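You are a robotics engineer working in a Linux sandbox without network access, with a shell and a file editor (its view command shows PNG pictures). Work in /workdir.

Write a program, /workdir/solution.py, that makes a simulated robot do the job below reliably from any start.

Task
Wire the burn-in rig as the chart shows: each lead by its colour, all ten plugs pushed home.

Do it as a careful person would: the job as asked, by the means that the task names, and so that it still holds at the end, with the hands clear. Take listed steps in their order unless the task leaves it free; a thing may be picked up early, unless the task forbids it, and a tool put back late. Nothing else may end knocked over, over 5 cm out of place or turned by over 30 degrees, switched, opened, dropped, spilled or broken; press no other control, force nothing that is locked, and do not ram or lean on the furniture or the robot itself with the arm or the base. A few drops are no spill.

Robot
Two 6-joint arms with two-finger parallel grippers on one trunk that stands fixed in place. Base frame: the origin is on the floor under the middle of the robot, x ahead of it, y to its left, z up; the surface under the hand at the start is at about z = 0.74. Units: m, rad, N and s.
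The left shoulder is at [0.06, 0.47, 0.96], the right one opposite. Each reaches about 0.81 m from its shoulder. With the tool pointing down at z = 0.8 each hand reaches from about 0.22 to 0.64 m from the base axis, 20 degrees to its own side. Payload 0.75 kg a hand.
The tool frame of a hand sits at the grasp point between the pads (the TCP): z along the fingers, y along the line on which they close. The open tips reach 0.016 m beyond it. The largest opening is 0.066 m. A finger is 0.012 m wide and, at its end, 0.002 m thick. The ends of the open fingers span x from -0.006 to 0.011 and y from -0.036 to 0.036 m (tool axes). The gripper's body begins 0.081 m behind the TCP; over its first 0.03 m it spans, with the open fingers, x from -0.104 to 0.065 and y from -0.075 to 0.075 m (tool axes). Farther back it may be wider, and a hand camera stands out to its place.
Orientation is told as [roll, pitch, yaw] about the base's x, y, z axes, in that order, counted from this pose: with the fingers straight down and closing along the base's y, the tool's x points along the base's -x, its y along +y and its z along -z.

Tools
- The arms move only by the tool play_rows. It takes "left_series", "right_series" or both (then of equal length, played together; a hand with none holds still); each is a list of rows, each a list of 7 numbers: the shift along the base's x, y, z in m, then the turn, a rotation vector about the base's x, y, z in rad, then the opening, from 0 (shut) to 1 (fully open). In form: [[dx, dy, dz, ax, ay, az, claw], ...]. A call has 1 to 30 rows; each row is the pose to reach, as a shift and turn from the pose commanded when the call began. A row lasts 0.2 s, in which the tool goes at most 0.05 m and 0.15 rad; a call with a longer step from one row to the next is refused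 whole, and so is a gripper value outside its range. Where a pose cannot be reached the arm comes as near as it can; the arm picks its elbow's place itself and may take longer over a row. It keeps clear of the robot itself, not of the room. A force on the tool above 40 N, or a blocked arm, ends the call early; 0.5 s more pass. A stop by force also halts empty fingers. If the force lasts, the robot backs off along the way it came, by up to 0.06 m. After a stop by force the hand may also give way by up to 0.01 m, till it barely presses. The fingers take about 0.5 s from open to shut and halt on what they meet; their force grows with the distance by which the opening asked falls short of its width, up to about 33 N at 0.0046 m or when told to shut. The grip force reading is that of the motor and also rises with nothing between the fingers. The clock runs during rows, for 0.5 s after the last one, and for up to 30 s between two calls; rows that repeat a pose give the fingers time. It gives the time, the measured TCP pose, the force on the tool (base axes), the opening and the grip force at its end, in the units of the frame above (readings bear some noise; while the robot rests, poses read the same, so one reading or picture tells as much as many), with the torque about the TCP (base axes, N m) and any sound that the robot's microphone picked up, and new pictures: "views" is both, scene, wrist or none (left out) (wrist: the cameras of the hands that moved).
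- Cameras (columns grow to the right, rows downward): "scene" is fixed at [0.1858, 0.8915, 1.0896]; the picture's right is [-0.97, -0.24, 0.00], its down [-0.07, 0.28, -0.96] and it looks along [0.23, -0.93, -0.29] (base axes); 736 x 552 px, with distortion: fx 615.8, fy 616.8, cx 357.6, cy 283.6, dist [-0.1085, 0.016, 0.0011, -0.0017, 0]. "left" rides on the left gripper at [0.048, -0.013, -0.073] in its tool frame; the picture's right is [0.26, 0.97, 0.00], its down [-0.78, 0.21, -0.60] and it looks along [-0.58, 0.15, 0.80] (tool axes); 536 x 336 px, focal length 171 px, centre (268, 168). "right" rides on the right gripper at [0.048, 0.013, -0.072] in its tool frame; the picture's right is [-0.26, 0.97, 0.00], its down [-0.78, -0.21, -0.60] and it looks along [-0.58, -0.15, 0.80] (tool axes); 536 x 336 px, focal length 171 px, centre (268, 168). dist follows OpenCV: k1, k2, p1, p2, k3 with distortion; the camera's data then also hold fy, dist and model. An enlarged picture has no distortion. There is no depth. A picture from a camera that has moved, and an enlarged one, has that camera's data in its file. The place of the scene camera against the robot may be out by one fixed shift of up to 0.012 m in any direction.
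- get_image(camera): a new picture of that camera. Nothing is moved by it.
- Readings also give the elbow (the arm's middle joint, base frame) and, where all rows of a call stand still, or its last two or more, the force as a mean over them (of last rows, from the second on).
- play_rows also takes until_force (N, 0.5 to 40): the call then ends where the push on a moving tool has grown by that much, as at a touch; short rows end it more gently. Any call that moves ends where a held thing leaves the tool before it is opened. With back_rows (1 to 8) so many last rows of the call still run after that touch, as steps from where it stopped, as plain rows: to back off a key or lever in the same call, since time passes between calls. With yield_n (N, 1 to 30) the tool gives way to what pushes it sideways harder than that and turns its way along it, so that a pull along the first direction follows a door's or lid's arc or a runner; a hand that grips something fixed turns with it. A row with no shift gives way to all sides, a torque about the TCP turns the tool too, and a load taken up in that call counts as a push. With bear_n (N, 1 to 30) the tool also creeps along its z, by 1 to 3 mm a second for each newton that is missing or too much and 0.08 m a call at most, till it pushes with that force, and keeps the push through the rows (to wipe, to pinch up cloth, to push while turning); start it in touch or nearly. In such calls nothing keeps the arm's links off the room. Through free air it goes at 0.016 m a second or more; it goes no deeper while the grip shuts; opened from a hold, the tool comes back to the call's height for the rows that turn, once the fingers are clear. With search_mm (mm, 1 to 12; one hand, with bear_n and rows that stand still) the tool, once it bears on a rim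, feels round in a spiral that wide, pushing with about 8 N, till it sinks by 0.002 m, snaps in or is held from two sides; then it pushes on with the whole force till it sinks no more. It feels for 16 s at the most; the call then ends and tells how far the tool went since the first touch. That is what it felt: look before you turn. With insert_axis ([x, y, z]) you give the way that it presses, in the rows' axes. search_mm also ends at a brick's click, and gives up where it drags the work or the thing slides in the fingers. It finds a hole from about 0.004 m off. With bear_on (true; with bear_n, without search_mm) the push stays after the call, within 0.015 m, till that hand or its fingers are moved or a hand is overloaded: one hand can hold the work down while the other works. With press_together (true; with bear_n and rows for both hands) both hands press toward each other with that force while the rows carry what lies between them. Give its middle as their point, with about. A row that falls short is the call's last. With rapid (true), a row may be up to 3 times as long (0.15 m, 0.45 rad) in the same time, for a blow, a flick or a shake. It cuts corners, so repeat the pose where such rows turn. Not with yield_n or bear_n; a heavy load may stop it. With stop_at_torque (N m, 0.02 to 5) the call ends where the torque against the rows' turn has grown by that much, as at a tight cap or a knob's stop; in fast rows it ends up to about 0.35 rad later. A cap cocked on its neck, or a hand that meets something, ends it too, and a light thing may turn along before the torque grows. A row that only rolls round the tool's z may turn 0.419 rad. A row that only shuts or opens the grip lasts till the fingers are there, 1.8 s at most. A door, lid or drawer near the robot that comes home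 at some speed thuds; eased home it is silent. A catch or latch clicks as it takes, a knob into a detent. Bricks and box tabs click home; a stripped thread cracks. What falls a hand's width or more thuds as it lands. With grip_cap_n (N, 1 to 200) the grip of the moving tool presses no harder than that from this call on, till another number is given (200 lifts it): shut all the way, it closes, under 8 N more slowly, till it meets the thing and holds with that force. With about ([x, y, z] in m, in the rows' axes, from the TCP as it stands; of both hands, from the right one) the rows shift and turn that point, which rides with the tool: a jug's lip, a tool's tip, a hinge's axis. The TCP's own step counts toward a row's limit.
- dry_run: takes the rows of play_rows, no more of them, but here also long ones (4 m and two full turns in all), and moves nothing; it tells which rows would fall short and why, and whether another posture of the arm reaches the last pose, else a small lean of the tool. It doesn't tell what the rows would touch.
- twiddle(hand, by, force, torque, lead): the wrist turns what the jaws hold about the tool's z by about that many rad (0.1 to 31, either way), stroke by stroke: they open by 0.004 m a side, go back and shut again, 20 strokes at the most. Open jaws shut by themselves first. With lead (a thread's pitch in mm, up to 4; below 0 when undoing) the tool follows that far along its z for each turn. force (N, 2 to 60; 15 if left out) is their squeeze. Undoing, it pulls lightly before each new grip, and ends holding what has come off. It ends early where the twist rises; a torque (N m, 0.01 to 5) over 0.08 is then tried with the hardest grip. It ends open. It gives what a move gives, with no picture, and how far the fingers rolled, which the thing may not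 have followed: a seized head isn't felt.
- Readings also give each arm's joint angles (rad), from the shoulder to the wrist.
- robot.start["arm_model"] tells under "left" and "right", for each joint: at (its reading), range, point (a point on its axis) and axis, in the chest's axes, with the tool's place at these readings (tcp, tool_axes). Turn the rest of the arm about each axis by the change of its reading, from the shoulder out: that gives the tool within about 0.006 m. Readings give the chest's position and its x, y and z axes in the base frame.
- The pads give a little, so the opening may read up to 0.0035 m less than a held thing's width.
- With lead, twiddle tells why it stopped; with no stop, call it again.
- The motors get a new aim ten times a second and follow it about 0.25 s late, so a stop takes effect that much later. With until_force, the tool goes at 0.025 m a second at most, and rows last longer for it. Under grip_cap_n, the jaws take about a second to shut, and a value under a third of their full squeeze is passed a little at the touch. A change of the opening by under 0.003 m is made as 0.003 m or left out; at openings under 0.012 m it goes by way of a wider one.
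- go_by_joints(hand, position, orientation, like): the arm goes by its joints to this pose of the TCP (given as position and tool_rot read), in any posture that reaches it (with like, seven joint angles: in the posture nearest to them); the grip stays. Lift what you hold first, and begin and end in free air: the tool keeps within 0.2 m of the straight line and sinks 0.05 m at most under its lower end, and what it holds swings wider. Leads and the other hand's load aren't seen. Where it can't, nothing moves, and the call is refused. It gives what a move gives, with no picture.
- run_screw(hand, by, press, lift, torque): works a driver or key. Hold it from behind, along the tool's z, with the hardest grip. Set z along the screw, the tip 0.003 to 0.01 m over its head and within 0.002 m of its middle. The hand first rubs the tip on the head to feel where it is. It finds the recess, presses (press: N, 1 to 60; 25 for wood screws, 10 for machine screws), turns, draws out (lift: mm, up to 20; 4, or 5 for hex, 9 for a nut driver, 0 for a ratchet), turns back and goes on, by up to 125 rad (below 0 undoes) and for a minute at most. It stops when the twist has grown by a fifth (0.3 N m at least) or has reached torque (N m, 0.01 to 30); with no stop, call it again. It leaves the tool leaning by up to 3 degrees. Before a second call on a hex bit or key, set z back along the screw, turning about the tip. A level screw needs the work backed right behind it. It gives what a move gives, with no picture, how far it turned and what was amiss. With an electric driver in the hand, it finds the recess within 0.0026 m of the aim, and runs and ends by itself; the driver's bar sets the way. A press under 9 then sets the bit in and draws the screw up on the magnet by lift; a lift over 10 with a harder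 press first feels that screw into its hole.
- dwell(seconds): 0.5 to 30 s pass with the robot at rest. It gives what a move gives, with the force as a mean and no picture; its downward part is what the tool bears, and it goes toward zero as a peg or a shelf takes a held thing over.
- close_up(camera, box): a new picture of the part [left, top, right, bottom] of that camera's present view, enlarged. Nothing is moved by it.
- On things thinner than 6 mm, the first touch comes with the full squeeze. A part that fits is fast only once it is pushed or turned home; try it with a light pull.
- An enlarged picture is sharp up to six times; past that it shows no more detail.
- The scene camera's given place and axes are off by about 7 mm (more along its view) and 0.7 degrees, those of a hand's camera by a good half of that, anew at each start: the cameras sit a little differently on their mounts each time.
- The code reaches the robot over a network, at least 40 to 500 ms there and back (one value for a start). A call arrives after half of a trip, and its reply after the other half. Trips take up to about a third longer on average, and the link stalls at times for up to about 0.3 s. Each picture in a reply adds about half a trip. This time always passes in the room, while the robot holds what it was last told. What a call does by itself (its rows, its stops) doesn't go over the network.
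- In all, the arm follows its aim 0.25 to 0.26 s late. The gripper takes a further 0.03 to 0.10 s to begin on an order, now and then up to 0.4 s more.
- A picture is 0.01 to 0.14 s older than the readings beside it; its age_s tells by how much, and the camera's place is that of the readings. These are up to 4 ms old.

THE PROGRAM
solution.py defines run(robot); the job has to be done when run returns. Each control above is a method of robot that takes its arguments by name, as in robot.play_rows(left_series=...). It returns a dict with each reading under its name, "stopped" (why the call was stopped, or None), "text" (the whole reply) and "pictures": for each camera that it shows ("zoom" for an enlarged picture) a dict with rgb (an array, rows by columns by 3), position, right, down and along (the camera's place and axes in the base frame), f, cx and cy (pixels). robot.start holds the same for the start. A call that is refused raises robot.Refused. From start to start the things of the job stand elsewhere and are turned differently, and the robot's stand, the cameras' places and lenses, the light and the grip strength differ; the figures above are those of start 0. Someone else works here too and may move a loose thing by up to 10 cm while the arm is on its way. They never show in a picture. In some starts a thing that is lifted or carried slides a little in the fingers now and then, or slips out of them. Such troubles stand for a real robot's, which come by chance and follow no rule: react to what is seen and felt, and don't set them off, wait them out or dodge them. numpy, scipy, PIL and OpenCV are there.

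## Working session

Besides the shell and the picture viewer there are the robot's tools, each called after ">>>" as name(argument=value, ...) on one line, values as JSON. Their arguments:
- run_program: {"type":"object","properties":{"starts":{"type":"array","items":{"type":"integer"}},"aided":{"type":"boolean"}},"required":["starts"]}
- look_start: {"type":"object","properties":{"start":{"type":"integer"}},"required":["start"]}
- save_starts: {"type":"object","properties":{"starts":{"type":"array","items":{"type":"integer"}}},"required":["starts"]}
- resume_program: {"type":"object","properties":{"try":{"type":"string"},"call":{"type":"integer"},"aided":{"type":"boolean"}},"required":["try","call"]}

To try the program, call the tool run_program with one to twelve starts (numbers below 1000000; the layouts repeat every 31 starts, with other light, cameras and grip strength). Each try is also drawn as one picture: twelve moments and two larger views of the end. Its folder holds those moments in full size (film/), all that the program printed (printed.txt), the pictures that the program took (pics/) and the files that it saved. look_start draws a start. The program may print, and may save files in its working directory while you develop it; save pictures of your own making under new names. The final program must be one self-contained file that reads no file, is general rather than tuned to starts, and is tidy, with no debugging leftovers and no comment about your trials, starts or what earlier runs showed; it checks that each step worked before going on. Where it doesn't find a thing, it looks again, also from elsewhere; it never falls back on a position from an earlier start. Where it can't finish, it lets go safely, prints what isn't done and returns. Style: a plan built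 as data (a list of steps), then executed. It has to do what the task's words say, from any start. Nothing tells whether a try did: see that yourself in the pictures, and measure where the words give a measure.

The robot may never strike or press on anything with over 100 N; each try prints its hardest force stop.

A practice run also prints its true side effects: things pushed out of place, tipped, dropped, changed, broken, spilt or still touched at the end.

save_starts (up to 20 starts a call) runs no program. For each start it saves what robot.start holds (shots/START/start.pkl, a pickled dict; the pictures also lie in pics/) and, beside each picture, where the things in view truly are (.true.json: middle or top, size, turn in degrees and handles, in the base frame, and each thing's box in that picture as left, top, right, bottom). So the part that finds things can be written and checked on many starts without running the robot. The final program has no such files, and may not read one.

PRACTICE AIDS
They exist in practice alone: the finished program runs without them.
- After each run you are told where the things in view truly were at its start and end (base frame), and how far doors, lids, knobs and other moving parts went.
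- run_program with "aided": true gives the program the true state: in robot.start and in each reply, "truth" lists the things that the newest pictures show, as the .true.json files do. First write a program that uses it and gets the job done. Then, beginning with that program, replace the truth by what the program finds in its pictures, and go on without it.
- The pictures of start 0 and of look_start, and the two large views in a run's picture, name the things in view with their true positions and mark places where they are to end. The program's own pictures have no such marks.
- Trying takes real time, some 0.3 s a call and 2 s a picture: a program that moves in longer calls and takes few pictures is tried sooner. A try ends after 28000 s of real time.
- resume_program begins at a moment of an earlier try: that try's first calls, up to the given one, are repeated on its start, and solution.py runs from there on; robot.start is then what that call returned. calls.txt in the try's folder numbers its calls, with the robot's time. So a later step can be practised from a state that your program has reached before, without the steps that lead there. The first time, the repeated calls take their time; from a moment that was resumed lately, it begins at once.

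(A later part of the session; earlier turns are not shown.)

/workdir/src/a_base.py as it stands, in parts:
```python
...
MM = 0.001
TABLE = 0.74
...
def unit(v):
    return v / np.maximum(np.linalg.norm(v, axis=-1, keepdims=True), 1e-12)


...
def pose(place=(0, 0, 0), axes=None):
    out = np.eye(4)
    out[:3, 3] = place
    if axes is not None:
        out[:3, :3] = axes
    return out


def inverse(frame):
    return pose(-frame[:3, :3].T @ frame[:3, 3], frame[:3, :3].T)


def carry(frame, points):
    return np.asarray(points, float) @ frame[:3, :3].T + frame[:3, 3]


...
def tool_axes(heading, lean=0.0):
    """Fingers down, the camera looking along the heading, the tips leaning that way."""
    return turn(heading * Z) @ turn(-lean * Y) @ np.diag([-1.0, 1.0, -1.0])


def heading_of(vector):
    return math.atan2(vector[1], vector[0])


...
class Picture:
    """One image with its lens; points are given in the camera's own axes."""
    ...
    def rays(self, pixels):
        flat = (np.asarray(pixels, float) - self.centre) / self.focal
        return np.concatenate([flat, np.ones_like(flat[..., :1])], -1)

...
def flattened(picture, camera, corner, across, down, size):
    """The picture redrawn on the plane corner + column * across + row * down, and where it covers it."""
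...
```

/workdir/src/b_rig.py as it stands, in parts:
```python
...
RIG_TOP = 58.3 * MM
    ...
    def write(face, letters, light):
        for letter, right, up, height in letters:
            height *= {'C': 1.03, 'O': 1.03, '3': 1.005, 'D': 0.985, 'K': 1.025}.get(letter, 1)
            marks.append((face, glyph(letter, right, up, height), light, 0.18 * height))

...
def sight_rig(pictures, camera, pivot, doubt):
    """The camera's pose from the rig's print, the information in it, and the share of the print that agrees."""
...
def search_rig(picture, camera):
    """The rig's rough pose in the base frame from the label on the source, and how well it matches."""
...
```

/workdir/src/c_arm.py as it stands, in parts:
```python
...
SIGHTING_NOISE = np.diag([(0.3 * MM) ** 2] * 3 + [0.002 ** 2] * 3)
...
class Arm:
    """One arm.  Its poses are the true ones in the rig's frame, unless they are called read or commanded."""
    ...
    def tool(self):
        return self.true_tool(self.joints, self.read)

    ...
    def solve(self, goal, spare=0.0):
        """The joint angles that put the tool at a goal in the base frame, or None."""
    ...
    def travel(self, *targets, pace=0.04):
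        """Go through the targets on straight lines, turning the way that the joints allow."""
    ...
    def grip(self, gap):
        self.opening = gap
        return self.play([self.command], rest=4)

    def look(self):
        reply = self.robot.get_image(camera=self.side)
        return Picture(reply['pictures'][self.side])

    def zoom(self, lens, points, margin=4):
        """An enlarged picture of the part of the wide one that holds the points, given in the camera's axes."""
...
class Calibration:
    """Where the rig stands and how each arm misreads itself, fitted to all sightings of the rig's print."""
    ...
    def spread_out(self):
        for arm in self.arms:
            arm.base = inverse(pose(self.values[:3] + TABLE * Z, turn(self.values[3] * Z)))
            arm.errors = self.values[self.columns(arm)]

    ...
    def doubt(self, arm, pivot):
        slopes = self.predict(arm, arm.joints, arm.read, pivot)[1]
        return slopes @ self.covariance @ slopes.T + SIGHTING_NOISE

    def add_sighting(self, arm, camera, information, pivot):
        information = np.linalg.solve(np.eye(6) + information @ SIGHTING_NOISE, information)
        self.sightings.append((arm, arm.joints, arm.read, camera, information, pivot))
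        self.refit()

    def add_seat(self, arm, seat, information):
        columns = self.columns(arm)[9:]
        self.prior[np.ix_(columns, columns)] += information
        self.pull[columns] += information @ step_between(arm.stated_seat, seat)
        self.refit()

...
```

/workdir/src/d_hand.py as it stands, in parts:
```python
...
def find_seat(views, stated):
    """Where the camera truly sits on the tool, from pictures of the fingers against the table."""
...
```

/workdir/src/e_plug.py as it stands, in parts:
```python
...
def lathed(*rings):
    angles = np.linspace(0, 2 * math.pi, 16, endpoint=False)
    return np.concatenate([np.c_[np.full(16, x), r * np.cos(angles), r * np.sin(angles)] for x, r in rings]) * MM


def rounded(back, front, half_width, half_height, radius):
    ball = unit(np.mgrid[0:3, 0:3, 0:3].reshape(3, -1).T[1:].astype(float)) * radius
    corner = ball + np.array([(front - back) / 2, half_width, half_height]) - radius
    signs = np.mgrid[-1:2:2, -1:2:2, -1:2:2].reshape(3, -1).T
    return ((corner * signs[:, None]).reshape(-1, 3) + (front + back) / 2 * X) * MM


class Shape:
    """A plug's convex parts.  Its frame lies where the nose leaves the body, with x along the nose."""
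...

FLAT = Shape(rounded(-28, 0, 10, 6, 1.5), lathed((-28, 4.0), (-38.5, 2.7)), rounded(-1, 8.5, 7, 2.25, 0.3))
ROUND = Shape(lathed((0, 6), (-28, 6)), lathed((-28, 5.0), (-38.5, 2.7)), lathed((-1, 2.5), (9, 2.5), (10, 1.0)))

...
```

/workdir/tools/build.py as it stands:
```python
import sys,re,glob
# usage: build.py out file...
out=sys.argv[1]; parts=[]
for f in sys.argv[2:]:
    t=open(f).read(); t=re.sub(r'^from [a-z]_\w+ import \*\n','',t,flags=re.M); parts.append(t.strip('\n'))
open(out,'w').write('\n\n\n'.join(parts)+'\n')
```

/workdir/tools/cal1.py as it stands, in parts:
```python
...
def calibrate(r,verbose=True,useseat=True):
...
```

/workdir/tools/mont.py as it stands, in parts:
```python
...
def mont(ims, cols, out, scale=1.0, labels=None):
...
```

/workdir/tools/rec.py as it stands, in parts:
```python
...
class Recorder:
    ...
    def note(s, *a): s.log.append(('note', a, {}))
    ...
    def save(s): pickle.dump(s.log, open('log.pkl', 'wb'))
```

View /workdir/v/a.png

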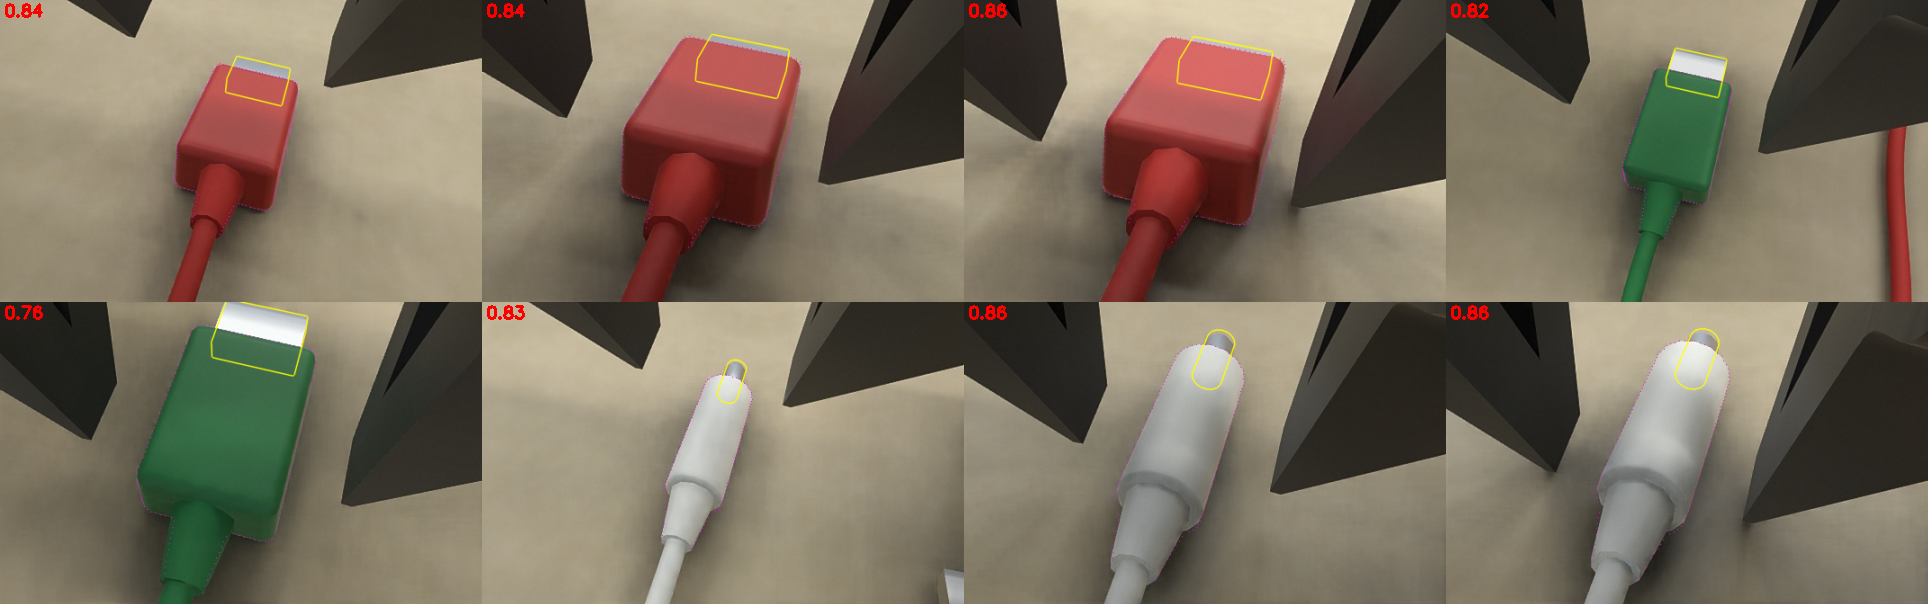

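```bash
cd /workdir; python3 - <<'E'
import sys; sys.path[:0]=['/workdir/tools']
from cal1 import *
import rigcal
ims=[]
for r in ('9:0','9:30','9:11'):
  L,S,arms,cal=calibrate(r,False)
  for s in S:
    if s['tag'][0]=='station' and s['share']>.5 and s['cam'][2,3]<.16:
        p=s['pics'][1]; 
        ray=s['cam'][:3,:3]@p.rays(p.size/2); c=s['cam'][:3,3]-ray*s['cam'][0,3]/ray[0]
        im,seen=flattened(p,s['cam'],np.array([0,c[1]+.09,.066]),-Y*.2*MM,-Z*.2*MM,(900,380)); im=(255*(im[...,::-1]/255)**.6).astype(np.uint8)
        for z in (0,28,58.3): im[int((66-z)*5),::6]=(0,0,255); im[int((66-z)*5),1::6]=(0,0,255)
        ims.append(im)
mont(ims[:8],2,'v/a.png')
E
```

```text
9:0 rig [510.14  48.48  -0.13] [-0.15]
 dq [ 0.25  0.09  0.05 -0.04 -1.16 -3.56] shift [-0.01  0.12 -0.22] seat [-1.76 -2.29  3.14  0.74  4.2  -2.39] fingers [-1.44 -2.36  3.25 -0.62  4.13 -3.55]
 dq [ 0.12  0.13  0.19 -0.73 -0.71  0.21] shift [ 0.01 -0.12  0.25] seat [ 0.01 -3.01  6.29 -3.96 -6.94  2.27] fingers [ 0.07 -2.89  6.27 -1.64 -5.12  3.28]
 chi2 [8.85 2.03 0.63 1.07 1.45 1.11 1.65 1.1  1.08 0.32 0.53 0.15 0.32 0.27 0.02]
9:30 rig [451.34 -46.87   0.36] [0.23]
 dq [ 0.   -0.27  0.67 -0.52  1.39  2.53] shift [-0.01  0.17  0.65] seat [-9.89  1.2  10.16 -3.17 -8.92 -4.03] fingers [-9.86  0.93 10.34 -4.6  -5.94 -4.79]
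 dq [-0.13 -0.11  0.02  1.65  1.22  3.82] shift [ 0.01 -0.17 -0.73] seat [ 4.36  0.34 -1.33 -2.28  5.28  2.34] fingers [ 4.69  0.41 -1.19 -0.43  2.35  3.23]
 chi2 [17.99  0.34  1.59  1.48  1.85  0.22  1.65 16.72  4.94  3.89  1.28  2.82  0.96  2.73]
9:11 rig [501.58 -48.76   1.62] [0.46]
 dq [-1.08 -0.71  0.28  2.57  2.7   2.37] shift [ 0.19 -0.49 -2.86] seat [-6.15 -1.3   8.6  -1.48  7.1  -6.91] fingers [-5.7  -1.62  8.39 -4.22  4.15 -8.6 ]
 dq [ 1.73  0.51 -0.07 -4.03  0.53 -0.34] shift [-0.19  0.49  2.45] seat [ 6.25  1.34 -3.39  3.6  -6.39  3.54] fingers [ 6.    1.16 -3.02  2.35 -3.17  4.14]
 chi2 [24.8  12.51  4.04  8.44  6.46  9.47  0.91  6.61  1.23  2.3   2.42  3.13  0.58  1.36  1.55]
```

View /workdir/v/a.png

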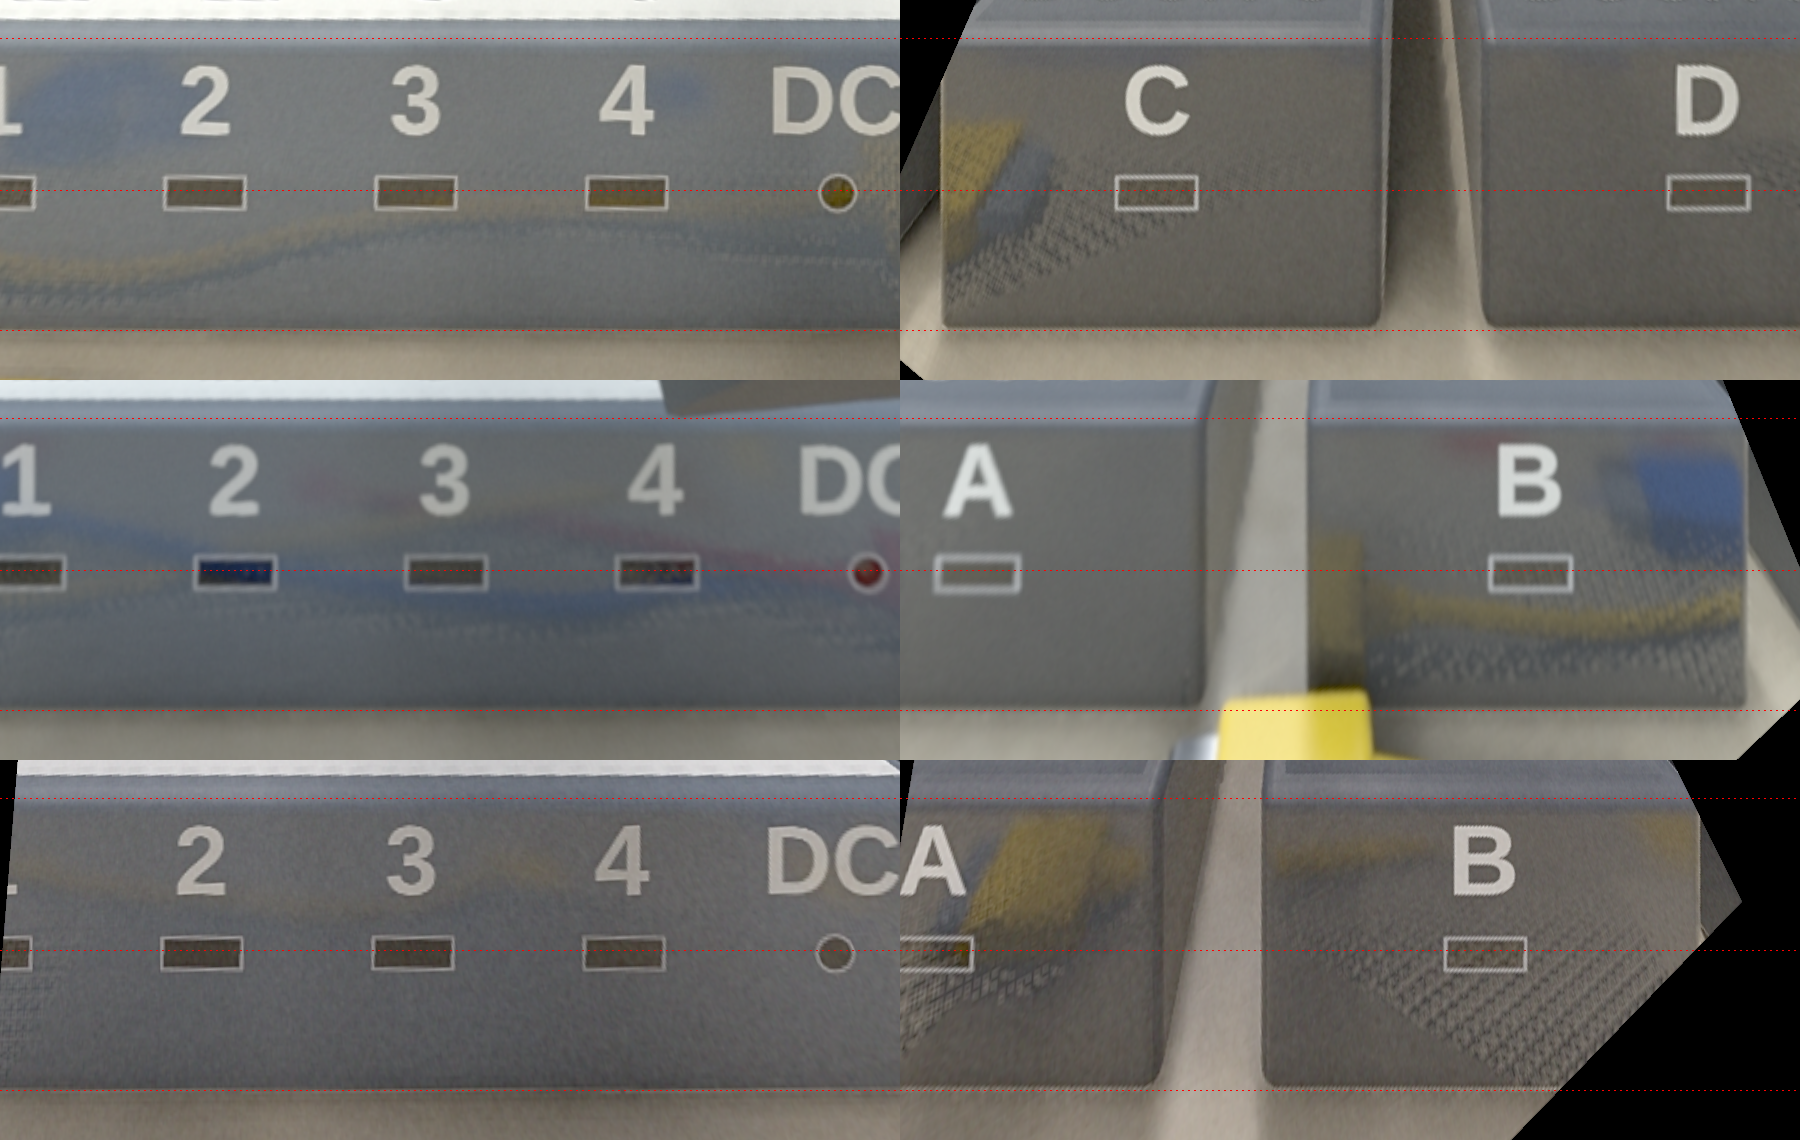

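```bash
cd /workdir; python3 - <<'E'
p='/workdir/src/e_plug.py'; t=open(p).read()
t=t.replace("FLAT = Shape(rounded(-28, 0, 10, 6, 1.5), lathed((-28, 4.0), (-38.5, 2.7)),","FLAT = Shape(rounded(-27.6, 0, 9.8, 5.8, 1.9), lathed((-27.6, 4.3), (-38.5, 2.85)),")
t=t.replace("ROUND = Shape(lathed((0, 6), (-28, 6)), lathed((-28, 5.0), (-38.5, 2.7)),","ROUND = Shape(lathed((0, 5.9), (-27, 5.9)), lathed((-27, 5.0), (-38.5, 2.5)),")
open(p,'w').write(t)
E
cat > tools/exp2.py <<'E'
def aimed(arm, target, distance, heading, lean):
    """Tool pose for which the target lies amid the clear part of the picture."""
    axes = tool_axes(heading, lean)
    ray = unit(np.array([-0.16, 0, 1.0]))
    return pose(target - axes @ (arm.seat[:3, 3] + distance * ray), axes)

def run(robot):
    robot = Recorder(robot)
    try: body(robot)
    finally: robot.save()

def body(robot):
    arms = [Arm(robot, s) for s in ('left', 'right')]
    cal = Calibration(arms)
    lens = Picture(robot.start['pictures']['left'])
    def base(arm, p, h, l): return arm.base @ pose(p, tool_axes(h, l))
    def park(arm): arm.travel(base(arm, [0.3, 0.45 * arm.sign, 1.0], 0, 0))
    def sight(arm, pics):
        pivot = arm.tool[:3, 3]
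        c, g, share = sight_rig(pics, arm.camera, pivot, cal.doubt(arm, pivot))
        if share > 0.35: cal.add_sighting(arm, c, g, pivot)
        return share
    for arm in arms: park(arm)
    for arm in arms:
        s = arm.sign
        arm.travel(base(arm, [0.33, 0.25 * s, 0.86], s * 1.3, -0.1))
        views = []
        for g in (20, 66):
            arm.grip(g * MM); robot.note('fingers', arm.side)
            views.append((arm.look(), arm.gap))
        seat, g, n = find_seat(views, arm.stated_seat)
        cal.add_seat(arm, seat, np.linalg.solve(np.eye(6) + g @ SIGHTING_NOISE * 2, g))
        arm.travel(arm.base @ aimed(arm, np.array([0.52, 0.02 * s, 0.8]), 0.3, 0, 0.5))
        robot.note('lock', arm.side)
        p = arm.look()
        rig, score = search_rig(p, inverse(arm.base) @ arm.camera)
        cam = inverse(rig) @ inverse(arm.base) @ arm.camera
        z = arm.zoom(lens, carry(inverse(cam), [[x, y, z] for x, z in ((0, 0.02), (0.11, 0.058)) for y in (-0.11, 0.11)]))
        if arm is arms[0]:
            cal.values[:4] = [*rig[:2, 3], 0, heading_of(rig[:3, 0])]; cal.spread_out()
        pivot = np.array([.03, 0, RIG_TOP])
        c, g, share = sight_rig([p, z], cam, pivot, np.diag([.004**2] * 2 + [.008**2] + [.035**2] * 2 + [.025**2]))
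        cal.add_sighting(arm, c, g, pivot)
        out = [n, score, share]
        for y, d, h, l in ((0.03, 0.17, -0.3, 0.6), (0.25, 0.16, 0.1, 0.5), (0.2, 0.2, 0.9, 0.3)):
            t = np.array([0, y * s, 0.045])
            ok = arm.travel(aimed(arm, t, d, h * s, l))
            robot.note('station', arm.side, ok)
            out.append(sight(arm, [arm.look()]) * ok)
        for y in (0.07, 0.26, 0.45):
            t = np.array([0.355, y * s, TABLE])
            ok = arm.travel(arm.base @ aimed(arm, t, 0.42, s * 1.57, -0.16))
            robot.note('tile', arm.side, ok)
            z = arm.zoom(lens, carry(inverse(arm.camera) @ arm.base, [t + [k * 0.21, 0, 0] for k in (-1, 1)]))
            out.append(sight(arm, [z]) * ok)
        park(arm)
        print(arm.side, np.array(out), np.degrees(arm.errors[:6]))
    print(cal.values[:4] * 1000)
E
python3 tools/build.py solution.py src/a_base.py src/b_rig.py src/c_arm.py src/d_hand.py tools/rec.py tools/exp2.py
```

```text
(no output)
```

>>> run_program(starts=[1,2,3,4,5,7,8,9,15,20,21,27])

```text
start 1: the program ran to its end; ended at 76 s after 44 calls; force stops 0; side effects: none; picture: runs/010_start1/film.png
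truly, at the start (base frame, m): red lead middle [0.258, 0.078, 0.743]; red plug middle [0.265, 0.348, 0.746], turned -2.0 degrees; red plug middle [0.244, -0.191, 0.746], turned -176.0 degrees; yellow lead middle [0.433, -0.017, 0.743]; yellow plug middle [0.418, 0.214, 0.746], turned 4.0 degrees; yellow plug middle [0.447, -0.248, 0.746], turned -176.0 degrees; green lead middle [0.263, -0.114, 0.743]; green plug middle [0.22, 0.149, 0.746], turned -6.0 degrees; green plug middle [0.315, -0.377, 0.746], turned -170.0 degrees; blue lead middle [0.36, 0.024, 0.743]; blue plug middle [0.348, 0.288, 0.746], turned -2.0 degrees; blue plug middle [0.37, -0.236, 0.746], turned 162.0 degrees; white lead middle [0.367, 0.039, 0.743]; white plug middle [0.427, 0.389, 0.746], turned -8.0 degrees; white plug middle [0.316, -0.312, 0.746], turned 172.0 degrees
truly, at the end (base frame, m): red lead middle [0.258, 0.078, 0.743]; red plug middle [0.265, 0.348, 0.746], turned -2.0 degrees; red plug middle [0.244, -0.191, 0.746], turned -176.0 degrees; yellow lead middle [0.433, -0.017, 0.743]; yellow plug middle [0.418, 0.214, 0.746], turned 4.0 degrees; yellow plug middle [0.447, -0.248, 0.746], turned -176.0 degrees; green lead middle [0.263, -0.114, 0.743]; green plug middle [0.22, 0.149, 0.746], turned -6.0 degrees; green plug middle [0.315, -0.377, 0.746], turned -170.0 degrees; blue lead middle [0.36, 0.024, 0.743]; blue plug middle [0.348, 0.288, 0.746], turned -2.0 degrees; blue plug middle [0.37, -0.236, 0.746], turned 162.0 degrees; white lead middle [0.367, 0.039, 0.743]; white plug middle [0.427, 0.389, 0.746], turned -8.0 degrees; white plug middle [0.316, -0.312, 0.746], turned 172.0 degrees
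left [202.     0.68   0.97   0.94   0.86   0.95   0.78   0.73   0.98] [ 0.01  0.5   0.6  -4.29 -2.07  0.52]
right [170.     0.81   0.91   0.84   0.93   0.85   0.85   0.94   0.  ] [-0.58 -0.69  0.91  0.97  1.44  2.98]
[454.31  -2.83  -1.53 -13.26]

start 2: the program ran to its end; ended at 68 s after 44 calls; force stops 0; side effects: none; picture: runs/010_start2/film.png
truly, at the start (base frame, m): red lead middle [0.317, 0.114, 0.743]; red plug middle [0.334, 0.385, 0.746], turned -4.0 degrees; red plug middle [0.273, -0.151, 0.748], turned 158.0 degrees; yellow lead middle [0.419, 0.092, 0.743]; yellow plug middle [0.404, 0.323, 0.746], turned 4.0 degrees; yellow plug middle [0.427, -0.139, 0.746], turned -179.0 degrees; green lead middle [0.259, -0.135, 0.743]; green plug middle [0.251, 0.136, 0.746], turned 2.0 degrees; green plug middle [0.266, -0.407, 0.746], turned -178.0 degrees; blue lead middle [0.446, -0.159, 0.743]; blue plug middle [0.448, 0.113, 0.746], turned 0.0 degrees; blue plug middle [0.444, -0.43, 0.746], turned 180.0 degrees; white lead middle [0.293, -0.042, 0.742]; white plug middle [0.238, 0.311, 0.746], turned 9.0 degrees; white plug middle [0.348, -0.394, 0.746], turned -171.0 degrees
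truly, at the end (base frame, m): red lead middle [0.317, 0.114, 0.743]; red plug middle [0.334, 0.385, 0.746], turned -4.0 degrees; red plug middle [0.273, -0.151, 0.748], turned 158.0 degrees; yellow lead middle [0.419, 0.092, 0.743]; yellow plug middle [0.404, 0.323, 0.746], turned 4.0 degrees; yellow plug middle [0.427, -0.139, 0.746], turned -179.0 degrees; green lead middle [0.259, -0.135, 0.743]; green plug middle [0.251, 0.136, 0.746], turned 2.0 degrees; green plug middle [0.266, -0.407, 0.746], turned -178.0 degrees; blue lead middle [0.446, -0.159, 0.743]; blue plug middle [0.448, 0.113, 0.746], turned 0.0 degrees; blue plug middle [0.444, -0.43, 0.746], turned 180.0 degrees; white lead middle [0.293, -0.042, 0.742]; white plug middle [0.238, 0.311, 0.746], turned 9.0 degrees; white plug middle [0.348, -0.394, 0.746], turned -171.0 degrees
left [199.     0.76   0.96   0.9    0.84   0.78   0.74   0.62   0.89] [ 0.01 -0.2   0.17  1.56  0.61 -0.79]
right [198.     0.73   0.94   0.91   0.97   0.96   0.86   0.96   0.  ] [-0.67 -0.39  0.89  2.33 -0.57 -3.23]
[455.13   0.37   0.06   0.64]

start 3: the program ran to its end; ended at 75 s after 44 calls; force stops 0; side effects: none; picture: runs/010_start3/film.png
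truly, at the start (base frame, m): red lead middle [0.373, 0.126, 0.744]; red plug middle [0.327, 0.388, 0.746], turned -4.0 degrees; red plug middle [0.434, -0.137, 0.746], turned -167.0 degrees; yellow lead middle [0.416, -0.049, 0.743]; yellow plug middle [0.423, 0.182, 0.746], turned -2.0 degrees; yellow plug middle [0.41, -0.281, 0.746], turned 178.0 degrees; green lead middle [0.214, -0.078, 0.743]; green plug middle [0.214, 0.194, 0.746], turned 0.0 degrees; green plug middle [0.213, -0.349, 0.746], turned 180.0 degrees; blue lead middle [0.323, -0.114, 0.743]; blue plug middle [0.322, 0.155, 0.746], turned 11.0 degrees; blue plug middle [0.29, -0.383, 0.746], turned 172.0 degrees; white lead middle [0.355, 0.012, 0.742]; white plug middle [0.38, 0.367, 0.746], turned 5.0 degrees; white plug middle [0.328, -0.344, 0.746], turned 176.0 degrees
truly, at the end (base frame, m): red lead middle [0.373, 0.126, 0.744]; red plug middle [0.327, 0.388, 0.746], turned -4.0 degrees; red plug middle [0.434, -0.137, 0.746], turned -167.0 degrees; yellow lead middle [0.416, -0.049, 0.743]; yellow plug middle [0.423, 0.182, 0.746], turned -2.0 degrees; yellow plug middle [0.41, -0.281, 0.746], turned 178.0 degrees; green lead middle [0.214, -0.078, 0.743]; green plug middle [0.214, 0.194, 0.746], turned 0.0 degrees; green plug middle [0.213, -0.349, 0.746], turned 180.0 degrees; blue lead middle [0.323, -0.114, 0.743]; blue plug middle [0.322, 0.155, 0.746], turned 11.0 degrees; blue plug middle [0.29, -0.383, 0.746], turned 172.0 degrees; white lead middle [0.355, 0.012, 0.742]; white plug middle [0.38, 0.367, 0.746], turned 5.0 degrees; white plug middle [0.328, -0.344, 0.746], turned 176.0 degrees
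left [202.     0.8    0.96   0.96   0.87   0.95   0.89   0.96   0.  ] [ 0.01 -0.16  0.23  1.2  -2.03  0.32]
right [200.     0.84   0.93   0.89   0.98   0.96   0.71   0.95   0.  ] [ 0.27 -0.2   0.49 -1.16 -1.02  0.02]
[460.36 -52.14   0.27  -4.32]

start 4: the program ran to its end; ended at 62 s after 44 calls; force stops 0; side effects: none; picture: runs/010_start4/film.png
truly, at the start (base frame, m): red lead middle [0.382, 0.028, 0.743]; red plug middle [0.413, 0.298, 0.746], turned -7.0 degrees; red plug middle [0.351, -0.242, 0.746], turned 173.0 degrees; yellow lead middle [0.465, 0.103, 0.743]; yellow plug middle [0.488, 0.334, 0.746], turned -2.0 degrees; yellow plug middle [0.429, -0.125, 0.746], turned 171.0 degrees; green lead middle [0.291, 0.01, 0.743]; green plug middle [0.301, 0.281, 0.746], turned -2.0 degrees; green plug middle [0.281, -0.262, 0.746], turned 178.0 degrees; blue lead middle [0.42, -0.116, 0.743]; blue plug middle [0.413, 0.155, 0.746], turned 2.0 degrees; blue plug middle [0.428, -0.388, 0.746], turned -178.0 degrees; white lead middle [0.436, -0.158, 0.744]; white plug middle [0.256, 0.065, 0.746], turned 84.0 degrees; white plug middle [0.452, -0.498, 0.746], turned 179.0 degrees
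truly, at the end (base frame, m): red lead middle [0.382, 0.028, 0.743]; red plug middle [0.413, 0.298, 0.746], turned -7.0 degrees; red plug middle [0.351, -0.242, 0.746], turned 173.0 degrees; yellow lead middle [0.465, 0.103, 0.743]; yellow plug middle [0.488, 0.334, 0.746], turned -2.0 degrees; yellow plug middle [0.429, -0.125, 0.746], turned 171.0 degrees; green lead middle [0.291, 0.01, 0.743]; green plug middle [0.301, 0.281, 0.746], turned -2.0 degrees; green plug middle [0.281, -0.262, 0.746], turned 178.0 degrees; blue lead middle [0.42, -0.116, 0.743]; blue plug middle [0.413, 0.155, 0.746], turned 2.0 degrees; blue plug middle [0.428, -0.388, 0.746], turned -178.0 degrees; white lead middle [0.436, -0.158, 0.744]; white plug middle [0.256, 0.065, 0.746], turned 84.0 degrees; white plug middle [0.452, -0.498, 0.746], turned 179.0 degrees
left [204.     0.79   0.96   0.94   0.88   0.96   0.75   0.96   0.  ] [ 0.01 -0.49  0.27  1.89 -0.25  1.99]
right [210.     0.83   0.93   0.88   0.97   0.92   0.63   0.95   0.  ] [-0.09  0.08  0.08  0.41  0.15  1.8 ]
[506.76 -50.69   0.78  -0.04]

start 5: the program ran to its end; ended at 66 s after 44 calls; force stops 0; side effects: none; picture: runs/010_start5/film.png
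truly, at the start (base frame, m): red lead middle [0.328, 0.031, 0.743]; red plug middle [0.318, 0.302, 0.746], turned 3.0 degrees; red plug middle [0.338, -0.241, 0.746], turned -175.0 degrees; yellow lead middle [0.469, -0.036, 0.743]; yellow plug middle [0.485, 0.195, 0.746], turned -4.0 degrees; yellow plug middle [0.454, -0.267, 0.746], turned 176.0 degrees; green lead middle [0.287, -0.098, 0.743]; green plug middle [0.263, 0.172, 0.746], turned 5.0 degrees; green plug middle [0.311, -0.369, 0.746], turned -175.0 degrees; blue lead middle [0.426, -0.094, 0.743]; blue plug middle [0.41, 0.177, 0.746], turned 3.0 degrees; blue plug middle [0.442, -0.365, 0.746], turned -177.0 degrees; white lead middle [0.35, 0.014, 0.742]; white plug middle [0.333, 0.37, 0.746], turned 1.0 degrees; white plug middle [0.35, -0.341, 0.746], turned 170.0 degrees
truly, at the end (base frame, m): red lead middle [0.328, 0.031, 0.743]; red plug middle [0.318, 0.302, 0.746], turned 3.0 degrees; red plug middle [0.338, -0.241, 0.746], turned -175.0 degrees; yellow lead middle [0.469, -0.036, 0.743]; yellow plug middle [0.485, 0.195, 0.746], turned -4.0 degrees; yellow plug middle [0.454, -0.267, 0.746], turned 176.0 degrees; green lead middle [0.287, -0.098, 0.743]; green plug middle [0.263, 0.172, 0.746], turned 5.0 degrees; green plug middle [0.311, -0.369, 0.746], turned -175.0 degrees; blue lead middle [0.426, -0.094, 0.743]; blue plug middle [0.41, 0.177, 0.746], turned 3.0 degrees; blue plug middle [0.442, -0.365, 0.746], turned -177.0 degrees; white lead middle [0.35, 0.014, 0.742]; white plug middle [0.333, 0.37, 0.746], turned 1.0 degrees; white plug middle [0.35, -0.341, 0.746], turned 170.0 degrees
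left [204.     0.79   0.95   0.94   0.89   0.95   0.89   0.95   0.  ] [ 0.01 -0.15  0.53 -0.11  0.69 -0.66]
right [203.     0.82   0.93   0.86   0.95   0.89   0.65   0.94   0.  ] [ 0.24  0.18  0.24  0.23 -0.1   0.88]
[504.35 -47.67  -1.24   5.18]

start 7: the program ran to its end; ended at 66 s after 44 calls; force stops 0; side effects: none; picture: runs/010_start7/film.png
truly, at the start (base frame, m): red lead middle [0.277, 0.046, 0.743]; red plug middle [0.261, 0.317, 0.746], turned 2.0 degrees; red plug middle [0.287, -0.224, 0.746], turned -177.0 degrees; yellow lead middle [0.403, 0.012, 0.744]; yellow plug middle [0.419, 0.242, 0.746], turned -4.0 degrees; yellow plug middle [0.384, -0.218, 0.746], turned -180.0 degrees; green lead middle [0.306, -0.181, 0.743]; green plug middle [0.253, 0.085, 0.746], turned 15.0 degrees; green plug middle [0.346, -0.45, 0.746], turned -172.0 degrees; blue lead middle [0.398, -0.104, 0.743]; blue plug middle [0.34, 0.158, 0.746], turned 20.0 degrees; blue plug middle [0.444, -0.371, 0.746], turned -168.0 degrees; white lead middle [0.398, 0.079, 0.754]; white plug middle [0.328, 0.421, 0.746], turned 17.0 degrees; white plug middle [0.51, -0.227, 0.805], turned -125.0 degrees
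truly, at the end (base frame, m): red lead middle [0.277, 0.046, 0.743]; red plug middle [0.261, 0.317, 0.746], turned 2.0 degrees; red plug middle [0.287, -0.224, 0.746], turned -177.0 degrees; yellow lead middle [0.403, 0.012, 0.744]; yellow plug middle [0.419, 0.242, 0.746], turned -4.0 degrees; yellow plug middle [0.384, -0.218, 0.746], turned -180.0 degrees; green lead middle [0.306, -0.181, 0.743]; green plug middle [0.253, 0.085, 0.746], turned 15.0 degrees; green plug middle [0.346, -0.45, 0.746], turned -172.0 degrees; blue lead middle [0.398, -0.104, 0.743]; blue plug middle [0.34, 0.158, 0.746], turned 20.0 degrees; blue plug middle [0.444, -0.371, 0.746], turned -168.0 degrees; white lead middle [0.398, 0.079, 0.754]; white plug middle [0.328, 0.421, 0.746], turned 17.0 degrees; white plug middle [0.51, -0.227, 0.805], turned -125.0 degrees
left [184.     0.81   0.94   0.8    0.78   0.71   0.52   0.39   0.94] [ 0.01  0.75 -0.28 -2.03 -0.87  1.03]
right [202.     0.73   0.97   0.9    0.94   0.93   0.87   0.93   0.  ] [-0.72  0.09  0.61  0.41  1.24 -0.26]
[455.41  -3.61  -2.08 -12.17]

start 8: the program ran to its end; ended at 64 s after 44 calls; force stops 0; side effects: none; picture: runs/010_start8/film.png
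truly, at the start (base frame, m): red lead middle [0.266, 0.032, 0.743]; red plug middle [0.285, 0.301, 0.746], turned -5.0 degrees; red plug middle [0.242, -0.238, 0.746], turned 175.0 degrees; yellow lead middle [0.434, 0.116, 0.743]; yellow plug middle [0.436, 0.348, 0.746], turned 0.0 degrees; yellow plug middle [0.445, -0.115, 0.746], turned -175.0 degrees; green lead middle [0.247, -0.051, 0.743]; green plug middle [0.264, 0.219, 0.748], turned 5.0 degrees; green plug middle [0.219, -0.321, 0.746], turned 175.0 degrees; blue lead middle [0.405, 0.053, 0.743]; blue plug middle [0.383, 0.323, 0.746], turned 2.0 degrees; blue plug middle [0.428, -0.217, 0.746], turned -176.0 degrees; white lead middle [0.403, 0.101, 0.744]; white plug middle [0.417, 0.454, 0.746], turned -3.0 degrees; white plug middle [0.377, -0.252, 0.746], turned 177.0 degrees
truly, at the end (base frame, m): red lead middle [0.266, 0.032, 0.743]; red plug middle [0.285, 0.301, 0.746], turned -5.0 degrees; red plug middle [0.242, -0.238, 0.746], turned 175.0 degrees; yellow lead middle [0.434, 0.116, 0.743]; yellow plug middle [0.436, 0.348, 0.746], turned 0.0 degrees; yellow plug middle [0.445, -0.115, 0.746], turned -175.0 degrees; green lead middle [0.247, -0.051, 0.743]; green plug middle [0.264, 0.219, 0.748], turned 5.0 degrees; green plug middle [0.219, -0.321, 0.746], turned 175.0 degrees; blue lead middle [0.405, 0.053, 0.743]; blue plug middle [0.383, 0.323, 0.746], turned 2.0 degrees; blue plug middle [0.428, -0.217, 0.746], turned -176.0 degrees; white lead middle [0.403, 0.101, 0.744]; white plug middle [0.417, 0.454, 0.746], turned -3.0 degrees; white plug middle [0.377, -0.252, 0.746], turned 177.0 degrees
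left [193.     0.65   0.96   0.83   0.81   0.78   0.57   0.52   0.24] [ 0.01  0.17 -0.15 -5.2  -1.53 -2.02]
right [192.     0.52   0.86   0.85   0.98   0.92   0.81   0.95   0.  ] [-2.16 -0.78  0.87  4.85  1.3   0.45]
[456.4   -1.1    0.56 -15.01]

start 9: the program ran to its end; ended at 61 s after 44 calls; force stops 0; side effects: none; picture: runs/010_start9/film.png
truly, at the start (base frame, m): red lead middle [0.376, 0.158, 0.743]; red plug middle [0.341, 0.427, 0.746], turned 8.0 degrees; red plug middle [0.416, -0.11, 0.746], turned -175.0 degrees; yellow lead middle [0.437, -0.045, 0.743]; yellow plug middle [0.443, 0.186, 0.746], turned -1.0 degrees; yellow plug middle [0.431, -0.277, 0.746], turned 179.0 degrees; green lead middle [0.242, -0.002, 0.743]; green plug middle [0.242, 0.269, 0.746], turned 0.0 degrees; green plug middle [0.242, -0.274, 0.746], turned -180.0 degrees; blue lead middle [0.404, -0.021, 0.743]; blue plug middle [0.435, 0.248, 0.746], turned -8.0 degrees; blue plug middle [0.364, -0.289, 0.746], turned 175.0 degrees; white lead middle [0.377, -0.052, 0.742]; white plug middle [0.337, 0.301, 0.746], turned 7.0 degrees; white plug middle [0.421, -0.403, 0.746], turned -175.0 degrees
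truly, at the end (base frame, m): red lead middle [0.376, 0.158, 0.743]; red plug middle [0.341, 0.427, 0.746], turned 8.0 degrees; red plug middle [0.416, -0.11, 0.746], turned -175.0 degrees; yellow lead middle [0.437, -0.045, 0.743]; yellow plug middle [0.443, 0.186, 0.746], turned -1.0 degrees; yellow plug middle [0.431, -0.277, 0.746], turned 179.0 degrees; green lead middle [0.242, -0.002, 0.743]; green plug middle [0.242, 0.269, 0.746], turned 0.0 degrees; green plug middle [0.242, -0.274, 0.746], turned -180.0 degrees; blue lead middle [0.404, -0.021, 0.743]; blue plug middle [0.435, 0.248, 0.746], turned -8.0 degrees; blue plug middle [0.364, -0.289, 0.746], turned 175.0 degrees; white lead middle [0.377, -0.052, 0.742]; white plug middle [0.337, 0.301, 0.746], turned 7.0 degrees; white plug middle [0.421, -0.403, 0.746], turned -175.0 degrees
left [190.     0.46   0.92   0.9    0.84   0.86   0.72   0.67   0.96] [ 0.01  0.04  0.16  3.45  2.41 -3.08]
right [199.     0.8    0.97   0.9    0.97   0.97   0.87   0.97   0.  ] [ 0.43 -0.76  0.64  1.35 -0.4   1.81]
[452.34   1.58   1.03   8.34]

start 15: the program ran to its end; ended at 80 s after 44 calls; force stops 0; side effects: none; picture: runs/010_start15/film.png
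truly, at the start (base frame, m): red lead middle [0.311, 0.057, 0.743]; red plug middle [0.331, 0.328, 0.746], turned -4.0 degrees; red plug middle [0.29, -0.214, 0.746], turned 176.0 degrees; yellow lead middle [0.415, 0.067, 0.744]; yellow plug middle [0.407, 0.297, 0.746], turned -2.0 degrees; yellow plug middle [0.393, -0.16, 0.748], turned 165.0 degrees; green lead middle [0.241, -0.083, 0.743]; green plug middle [0.24, 0.189, 0.746], turned 0.0 degrees; green plug middle [0.241, -0.354, 0.746], turned -180.0 degrees; blue lead middle [0.401, -0.058, 0.743]; blue plug middle [0.442, 0.206, 0.746], turned 5.0 degrees; blue plug middle [0.352, -0.324, 0.746], turned 171.0 degrees; white lead middle [0.397, -0.094, 0.743]; white plug middle [0.347, 0.259, 0.746], turned 7.0 degrees; white plug middle [0.449, -0.447, 0.746], turned -169.0 degrees; wiring chart middle [0.796, -0.174, 0.873], turned -82.0 degrees
truly, at the end (base frame, m): red lead middle [0.311, 0.057, 0.743]; red plug middle [0.331, 0.328, 0.746], turned -4.0 degrees; red plug middle [0.29, -0.214, 0.746], turned 176.0 degrees; yellow lead middle [0.415, 0.067, 0.744]; yellow plug middle [0.407, 0.297, 0.746], turned -2.0 degrees; yellow plug middle [0.393, -0.16, 0.748], turned 165.0 degrees; green lead middle [0.241, -0.083, 0.743]; green plug middle [0.24, 0.189, 0.746], turned 0.0 degrees; green plug middle [0.241, -0.354, 0.746], turned -180.0 degrees; blue lead middle [0.401, -0.058, 0.743]; blue plug middle [0.442, 0.206, 0.746], turned 5.0 degrees; blue plug middle [0.352, -0.324, 0.746], turned 171.0 degrees; white lead middle [0.397, -0.094, 0.743]; white plug middle [0.347, 0.259, 0.746], turned 7.0 degrees; white plug middle [0.449, -0.447, 0.746], turned -169.0 degrees
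left [195.     0.76   0.94   0.91   0.84   0.85   0.81   0.94   0.  ] [ 0.01 -0.19  0.42  2.16 -0.55  3.21]
right [187.     0.78   0.92   0.91   0.97   0.97   0.67   0.95   0.  ] [ 1.16  0.03  0.   -1.45 -2.68  1.07]
[462.47 -47.56   0.12   9.43]

start 20: the program ran to its end; ended at 69 s after 44 calls; force stops 0; side effects: none; picture: runs/010_start20/film.png
truly, at the start (base frame, m): red lead middle [0.251, -0.062, 0.743]; red plug middle [0.301, 0.205, 0.746], turned -10.0 degrees; red plug middle [0.202, -0.329, 0.746], turned 170.0 degrees; yellow lead middle [0.421, -0.069, 0.743]; yellow plug middle [0.425, 0.163, 0.746], turned -1.0 degrees; yellow plug middle [0.417, -0.3, 0.746], turned 179.0 degrees; green lead middle [0.381, -0.262, 0.745]; green plug middle [0.381, 0.008, 0.752], turned 7.0 degrees; green plug middle [0.355, -0.532, 0.746], turned 173.0 degrees; blue lead middle [0.384, -0.162, 0.743]; blue plug middle [0.357, 0.108, 0.746], turned 7.0 degrees; blue plug middle [0.401, -0.433, 0.746], turned -175.0 degrees; white lead middle [0.354, -0.103, 0.742]; white plug middle [0.391, 0.237, 0.746], turned 16.0 degrees; white plug middle [0.314, -0.449, 0.746], turned 174.0 degrees
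truly, at the end (base frame, m): red lead middle [0.251, -0.062, 0.743]; red plug middle [0.301, 0.205, 0.746], turned -10.0 degrees; red plug middle [0.202, -0.329, 0.746], turned 170.0 degrees; yellow lead middle [0.421, -0.069, 0.743]; yellow plug middle [0.425, 0.163, 0.746], turned -1.0 degrees; yellow plug middle [0.417, -0.3, 0.746], turned 179.0 degrees; green lead middle [0.381, -0.262, 0.745]; green plug middle [0.355, -0.532, 0.746], turned 173.0 degrees; blue lead middle [0.384, -0.162, 0.743]; blue plug middle [0.357, 0.108, 0.746], turned 7.0 degrees; blue plug middle [0.401, -0.433, 0.746], turned -175.0 degrees; white lead middle [0.354, -0.103, 0.742]; white plug middle [0.391, 0.237, 0.746], turned 16.0 degrees; white plug middle [0.314, -0.449, 0.746], turned 174.0 degrees
left [213.     0.56   0.66   0.61   0.43   0.8    0.88   0.97   0.  ] [ 0.01  0.52 -0.07 -1.33 -4.09 -0.64]
right [180.     0.71   0.91   0.87   0.97   0.89   0.78   0.74   0.94] [ 0.66  0.42 -0.02 -3.53 -1.89  0.45]
[ 466.63 -103.19   -1.33   -8.94]

start 21: the program ran to its end; ended at 63 s after 44 calls; force stops 0; side effects: none; picture: runs/010_start21/film.png
truly, at the start (base frame, m): red lead middle [0.269, 0.068, 0.743]; red plug middle [0.322, 0.334, 0.746], turned -12.0 degrees; red plug middle [0.215, -0.198, 0.746], turned 169.0 degrees; yellow lead middle [0.414, 0.029, 0.743]; yellow plug middle [0.419, 0.26, 0.746], turned -1.0 degrees; yellow plug middle [0.409, -0.203, 0.746], turned 179.0 degrees; green lead middle [0.252, -0.032, 0.743]; green plug middle [0.266, 0.202, 0.746], turned -42.0 degrees; green plug middle [0.231, -0.267, 0.746], turned 141.0 degrees; blue lead middle [0.386, -0.195, 0.743]; blue plug middle [0.348, 0.074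, 0.748], turned 6.0 degrees; blue plug middle [0.42, -0.465, 0.746], turned -174.0 degrees; white lead middle [0.343, -0.049, 0.742]; white plug middle [0.375, 0.306, 0.746], turned -5.0 degrees; white plug middle [0.311, -0.404, 0.746], turned 175.0 degrees
truly, at the end (base frame, m): red lead middle [0.269, 0.068, 0.743]; red plug middle [0.322, 0.334, 0.746], turned -12.0 degrees; red plug middle [0.215, -0.198, 0.746], turned 169.0 degrees; yellow lead middle [0.414, 0.029, 0.743]; yellow plug middle [0.419, 0.26, 0.746], turned -1.0 degrees; yellow plug middle [0.409, -0.203, 0.746], turned 179.0 degrees; green lead middle [0.252, -0.032, 0.743]; green plug middle [0.266, 0.202, 0.746], turned -42.0 degrees; green plug middle [0.231, -0.267, 0.746], turned 141.0 degrees; blue lead middle [0.386, -0.195, 0.743]; blue plug middle [0.348, 0.074, 0.748], turned 6.0 degrees; blue plug middle [0.42, -0.465, 0.746], turned -174.0 degrees; white lead middle [0.343, -0.049, 0.742]; white plug middle [0.375, 0.306, 0.746], turned -5.0 degrees; white plug middle [0.311, -0.404, 0.746], turned 175.0 degrees
left [202.     0.74   0.95   0.95   0.83   0.87   0.81   0.94   0.  ] [ 0.01 -0.47  0.57  1.68  0.58 -2.58]
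right [202.     0.4    0.89   0.91   0.98   0.98   0.74   0.86   0.  ] [-2.1  -0.67  0.73  4.78  2.77 -2.23]
[448.18 -52.48   0.78  -7.73]

start 27: the program ran to its end; ended at 69 s after 44 calls; force stops 0; side effects: none; picture: runs/010_start27/film.png
truly, at the start (base frame, m): red lead middle [0.398, 0.118, 0.744]; red plug middle [0.357, 0.386, 0.746], turned 8.0 degrees; red plug middle [0.438, -0.15, 0.75], turned -175.0 degrees; yellow lead middle [0.395, 0.008, 0.744]; yellow plug middle [0.397, 0.239, 0.746], turned 3.0 degrees; yellow plug middle [0.392, -0.224, 0.746], turned 180.0 degrees; green lead middle [0.293, -0.181, 0.743]; green plug middle [0.267, 0.089, 0.746], turned 5.0 degrees; green plug middle [0.319, -0.452, 0.746], turned -175.0 degrees; blue lead middle [0.443, -0.161, 0.743]; blue plug middle [0.448, 0.11, 0.746], turned -1.0 degrees; blue plug middle [0.437, -0.433, 0.746], turned 179.0 degrees; white lead middle [0.416, -0.165, 0.742]; white plug middle [0.435, 0.19, 0.746], turned 1.0 degrees; white plug middle [0.395, -0.521, 0.746], turned 177.0 degrees
truly, at the end (base frame, m): red lead middle [0.398, 0.118, 0.744]; red plug middle [0.357, 0.386, 0.746], turned 8.0 degrees; red plug middle [0.438, -0.15, 0.75], turned -175.0 degrees; yellow lead middle [0.395, 0.008, 0.744]; yellow plug middle [0.397, 0.239, 0.746], turned 3.0 degrees; yellow plug middle [0.392, -0.224, 0.746], turned 180.0 degrees; green lead middle [0.293, -0.181, 0.743]; green plug middle [0.267, 0.089, 0.746], turned 5.0 degrees; green plug middle [0.319, -0.452, 0.746], turned -175.0 degrees; blue lead middle [0.443, -0.161, 0.743]; blue plug middle [0.448, 0.11, 0.746], turned -1.0 degrees; blue plug middle [0.437, -0.433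, 0.746], turned 179.0 degrees; white lead middle [0.416, -0.165, 0.742]; white plug middle [0.435, 0.19, 0.746], turned 1.0 degrees; white plug middle [0.395, -0.521, 0.746], turned 177.0 degrees
left [201.     0.72   0.98   0.96   0.91   0.96   0.93   0.96   0.  ] [ 0.01  0.18  0.2  -2.61  0.76 -2.2 ]
right [200.     0.82   0.91   0.88   0.97   0.96   0.67   0.95   0.  ] [ 0.1  -0.09  0.37  0.66 -0.38  2.57]
[455.31 -47.28  -0.15   3.56]
```

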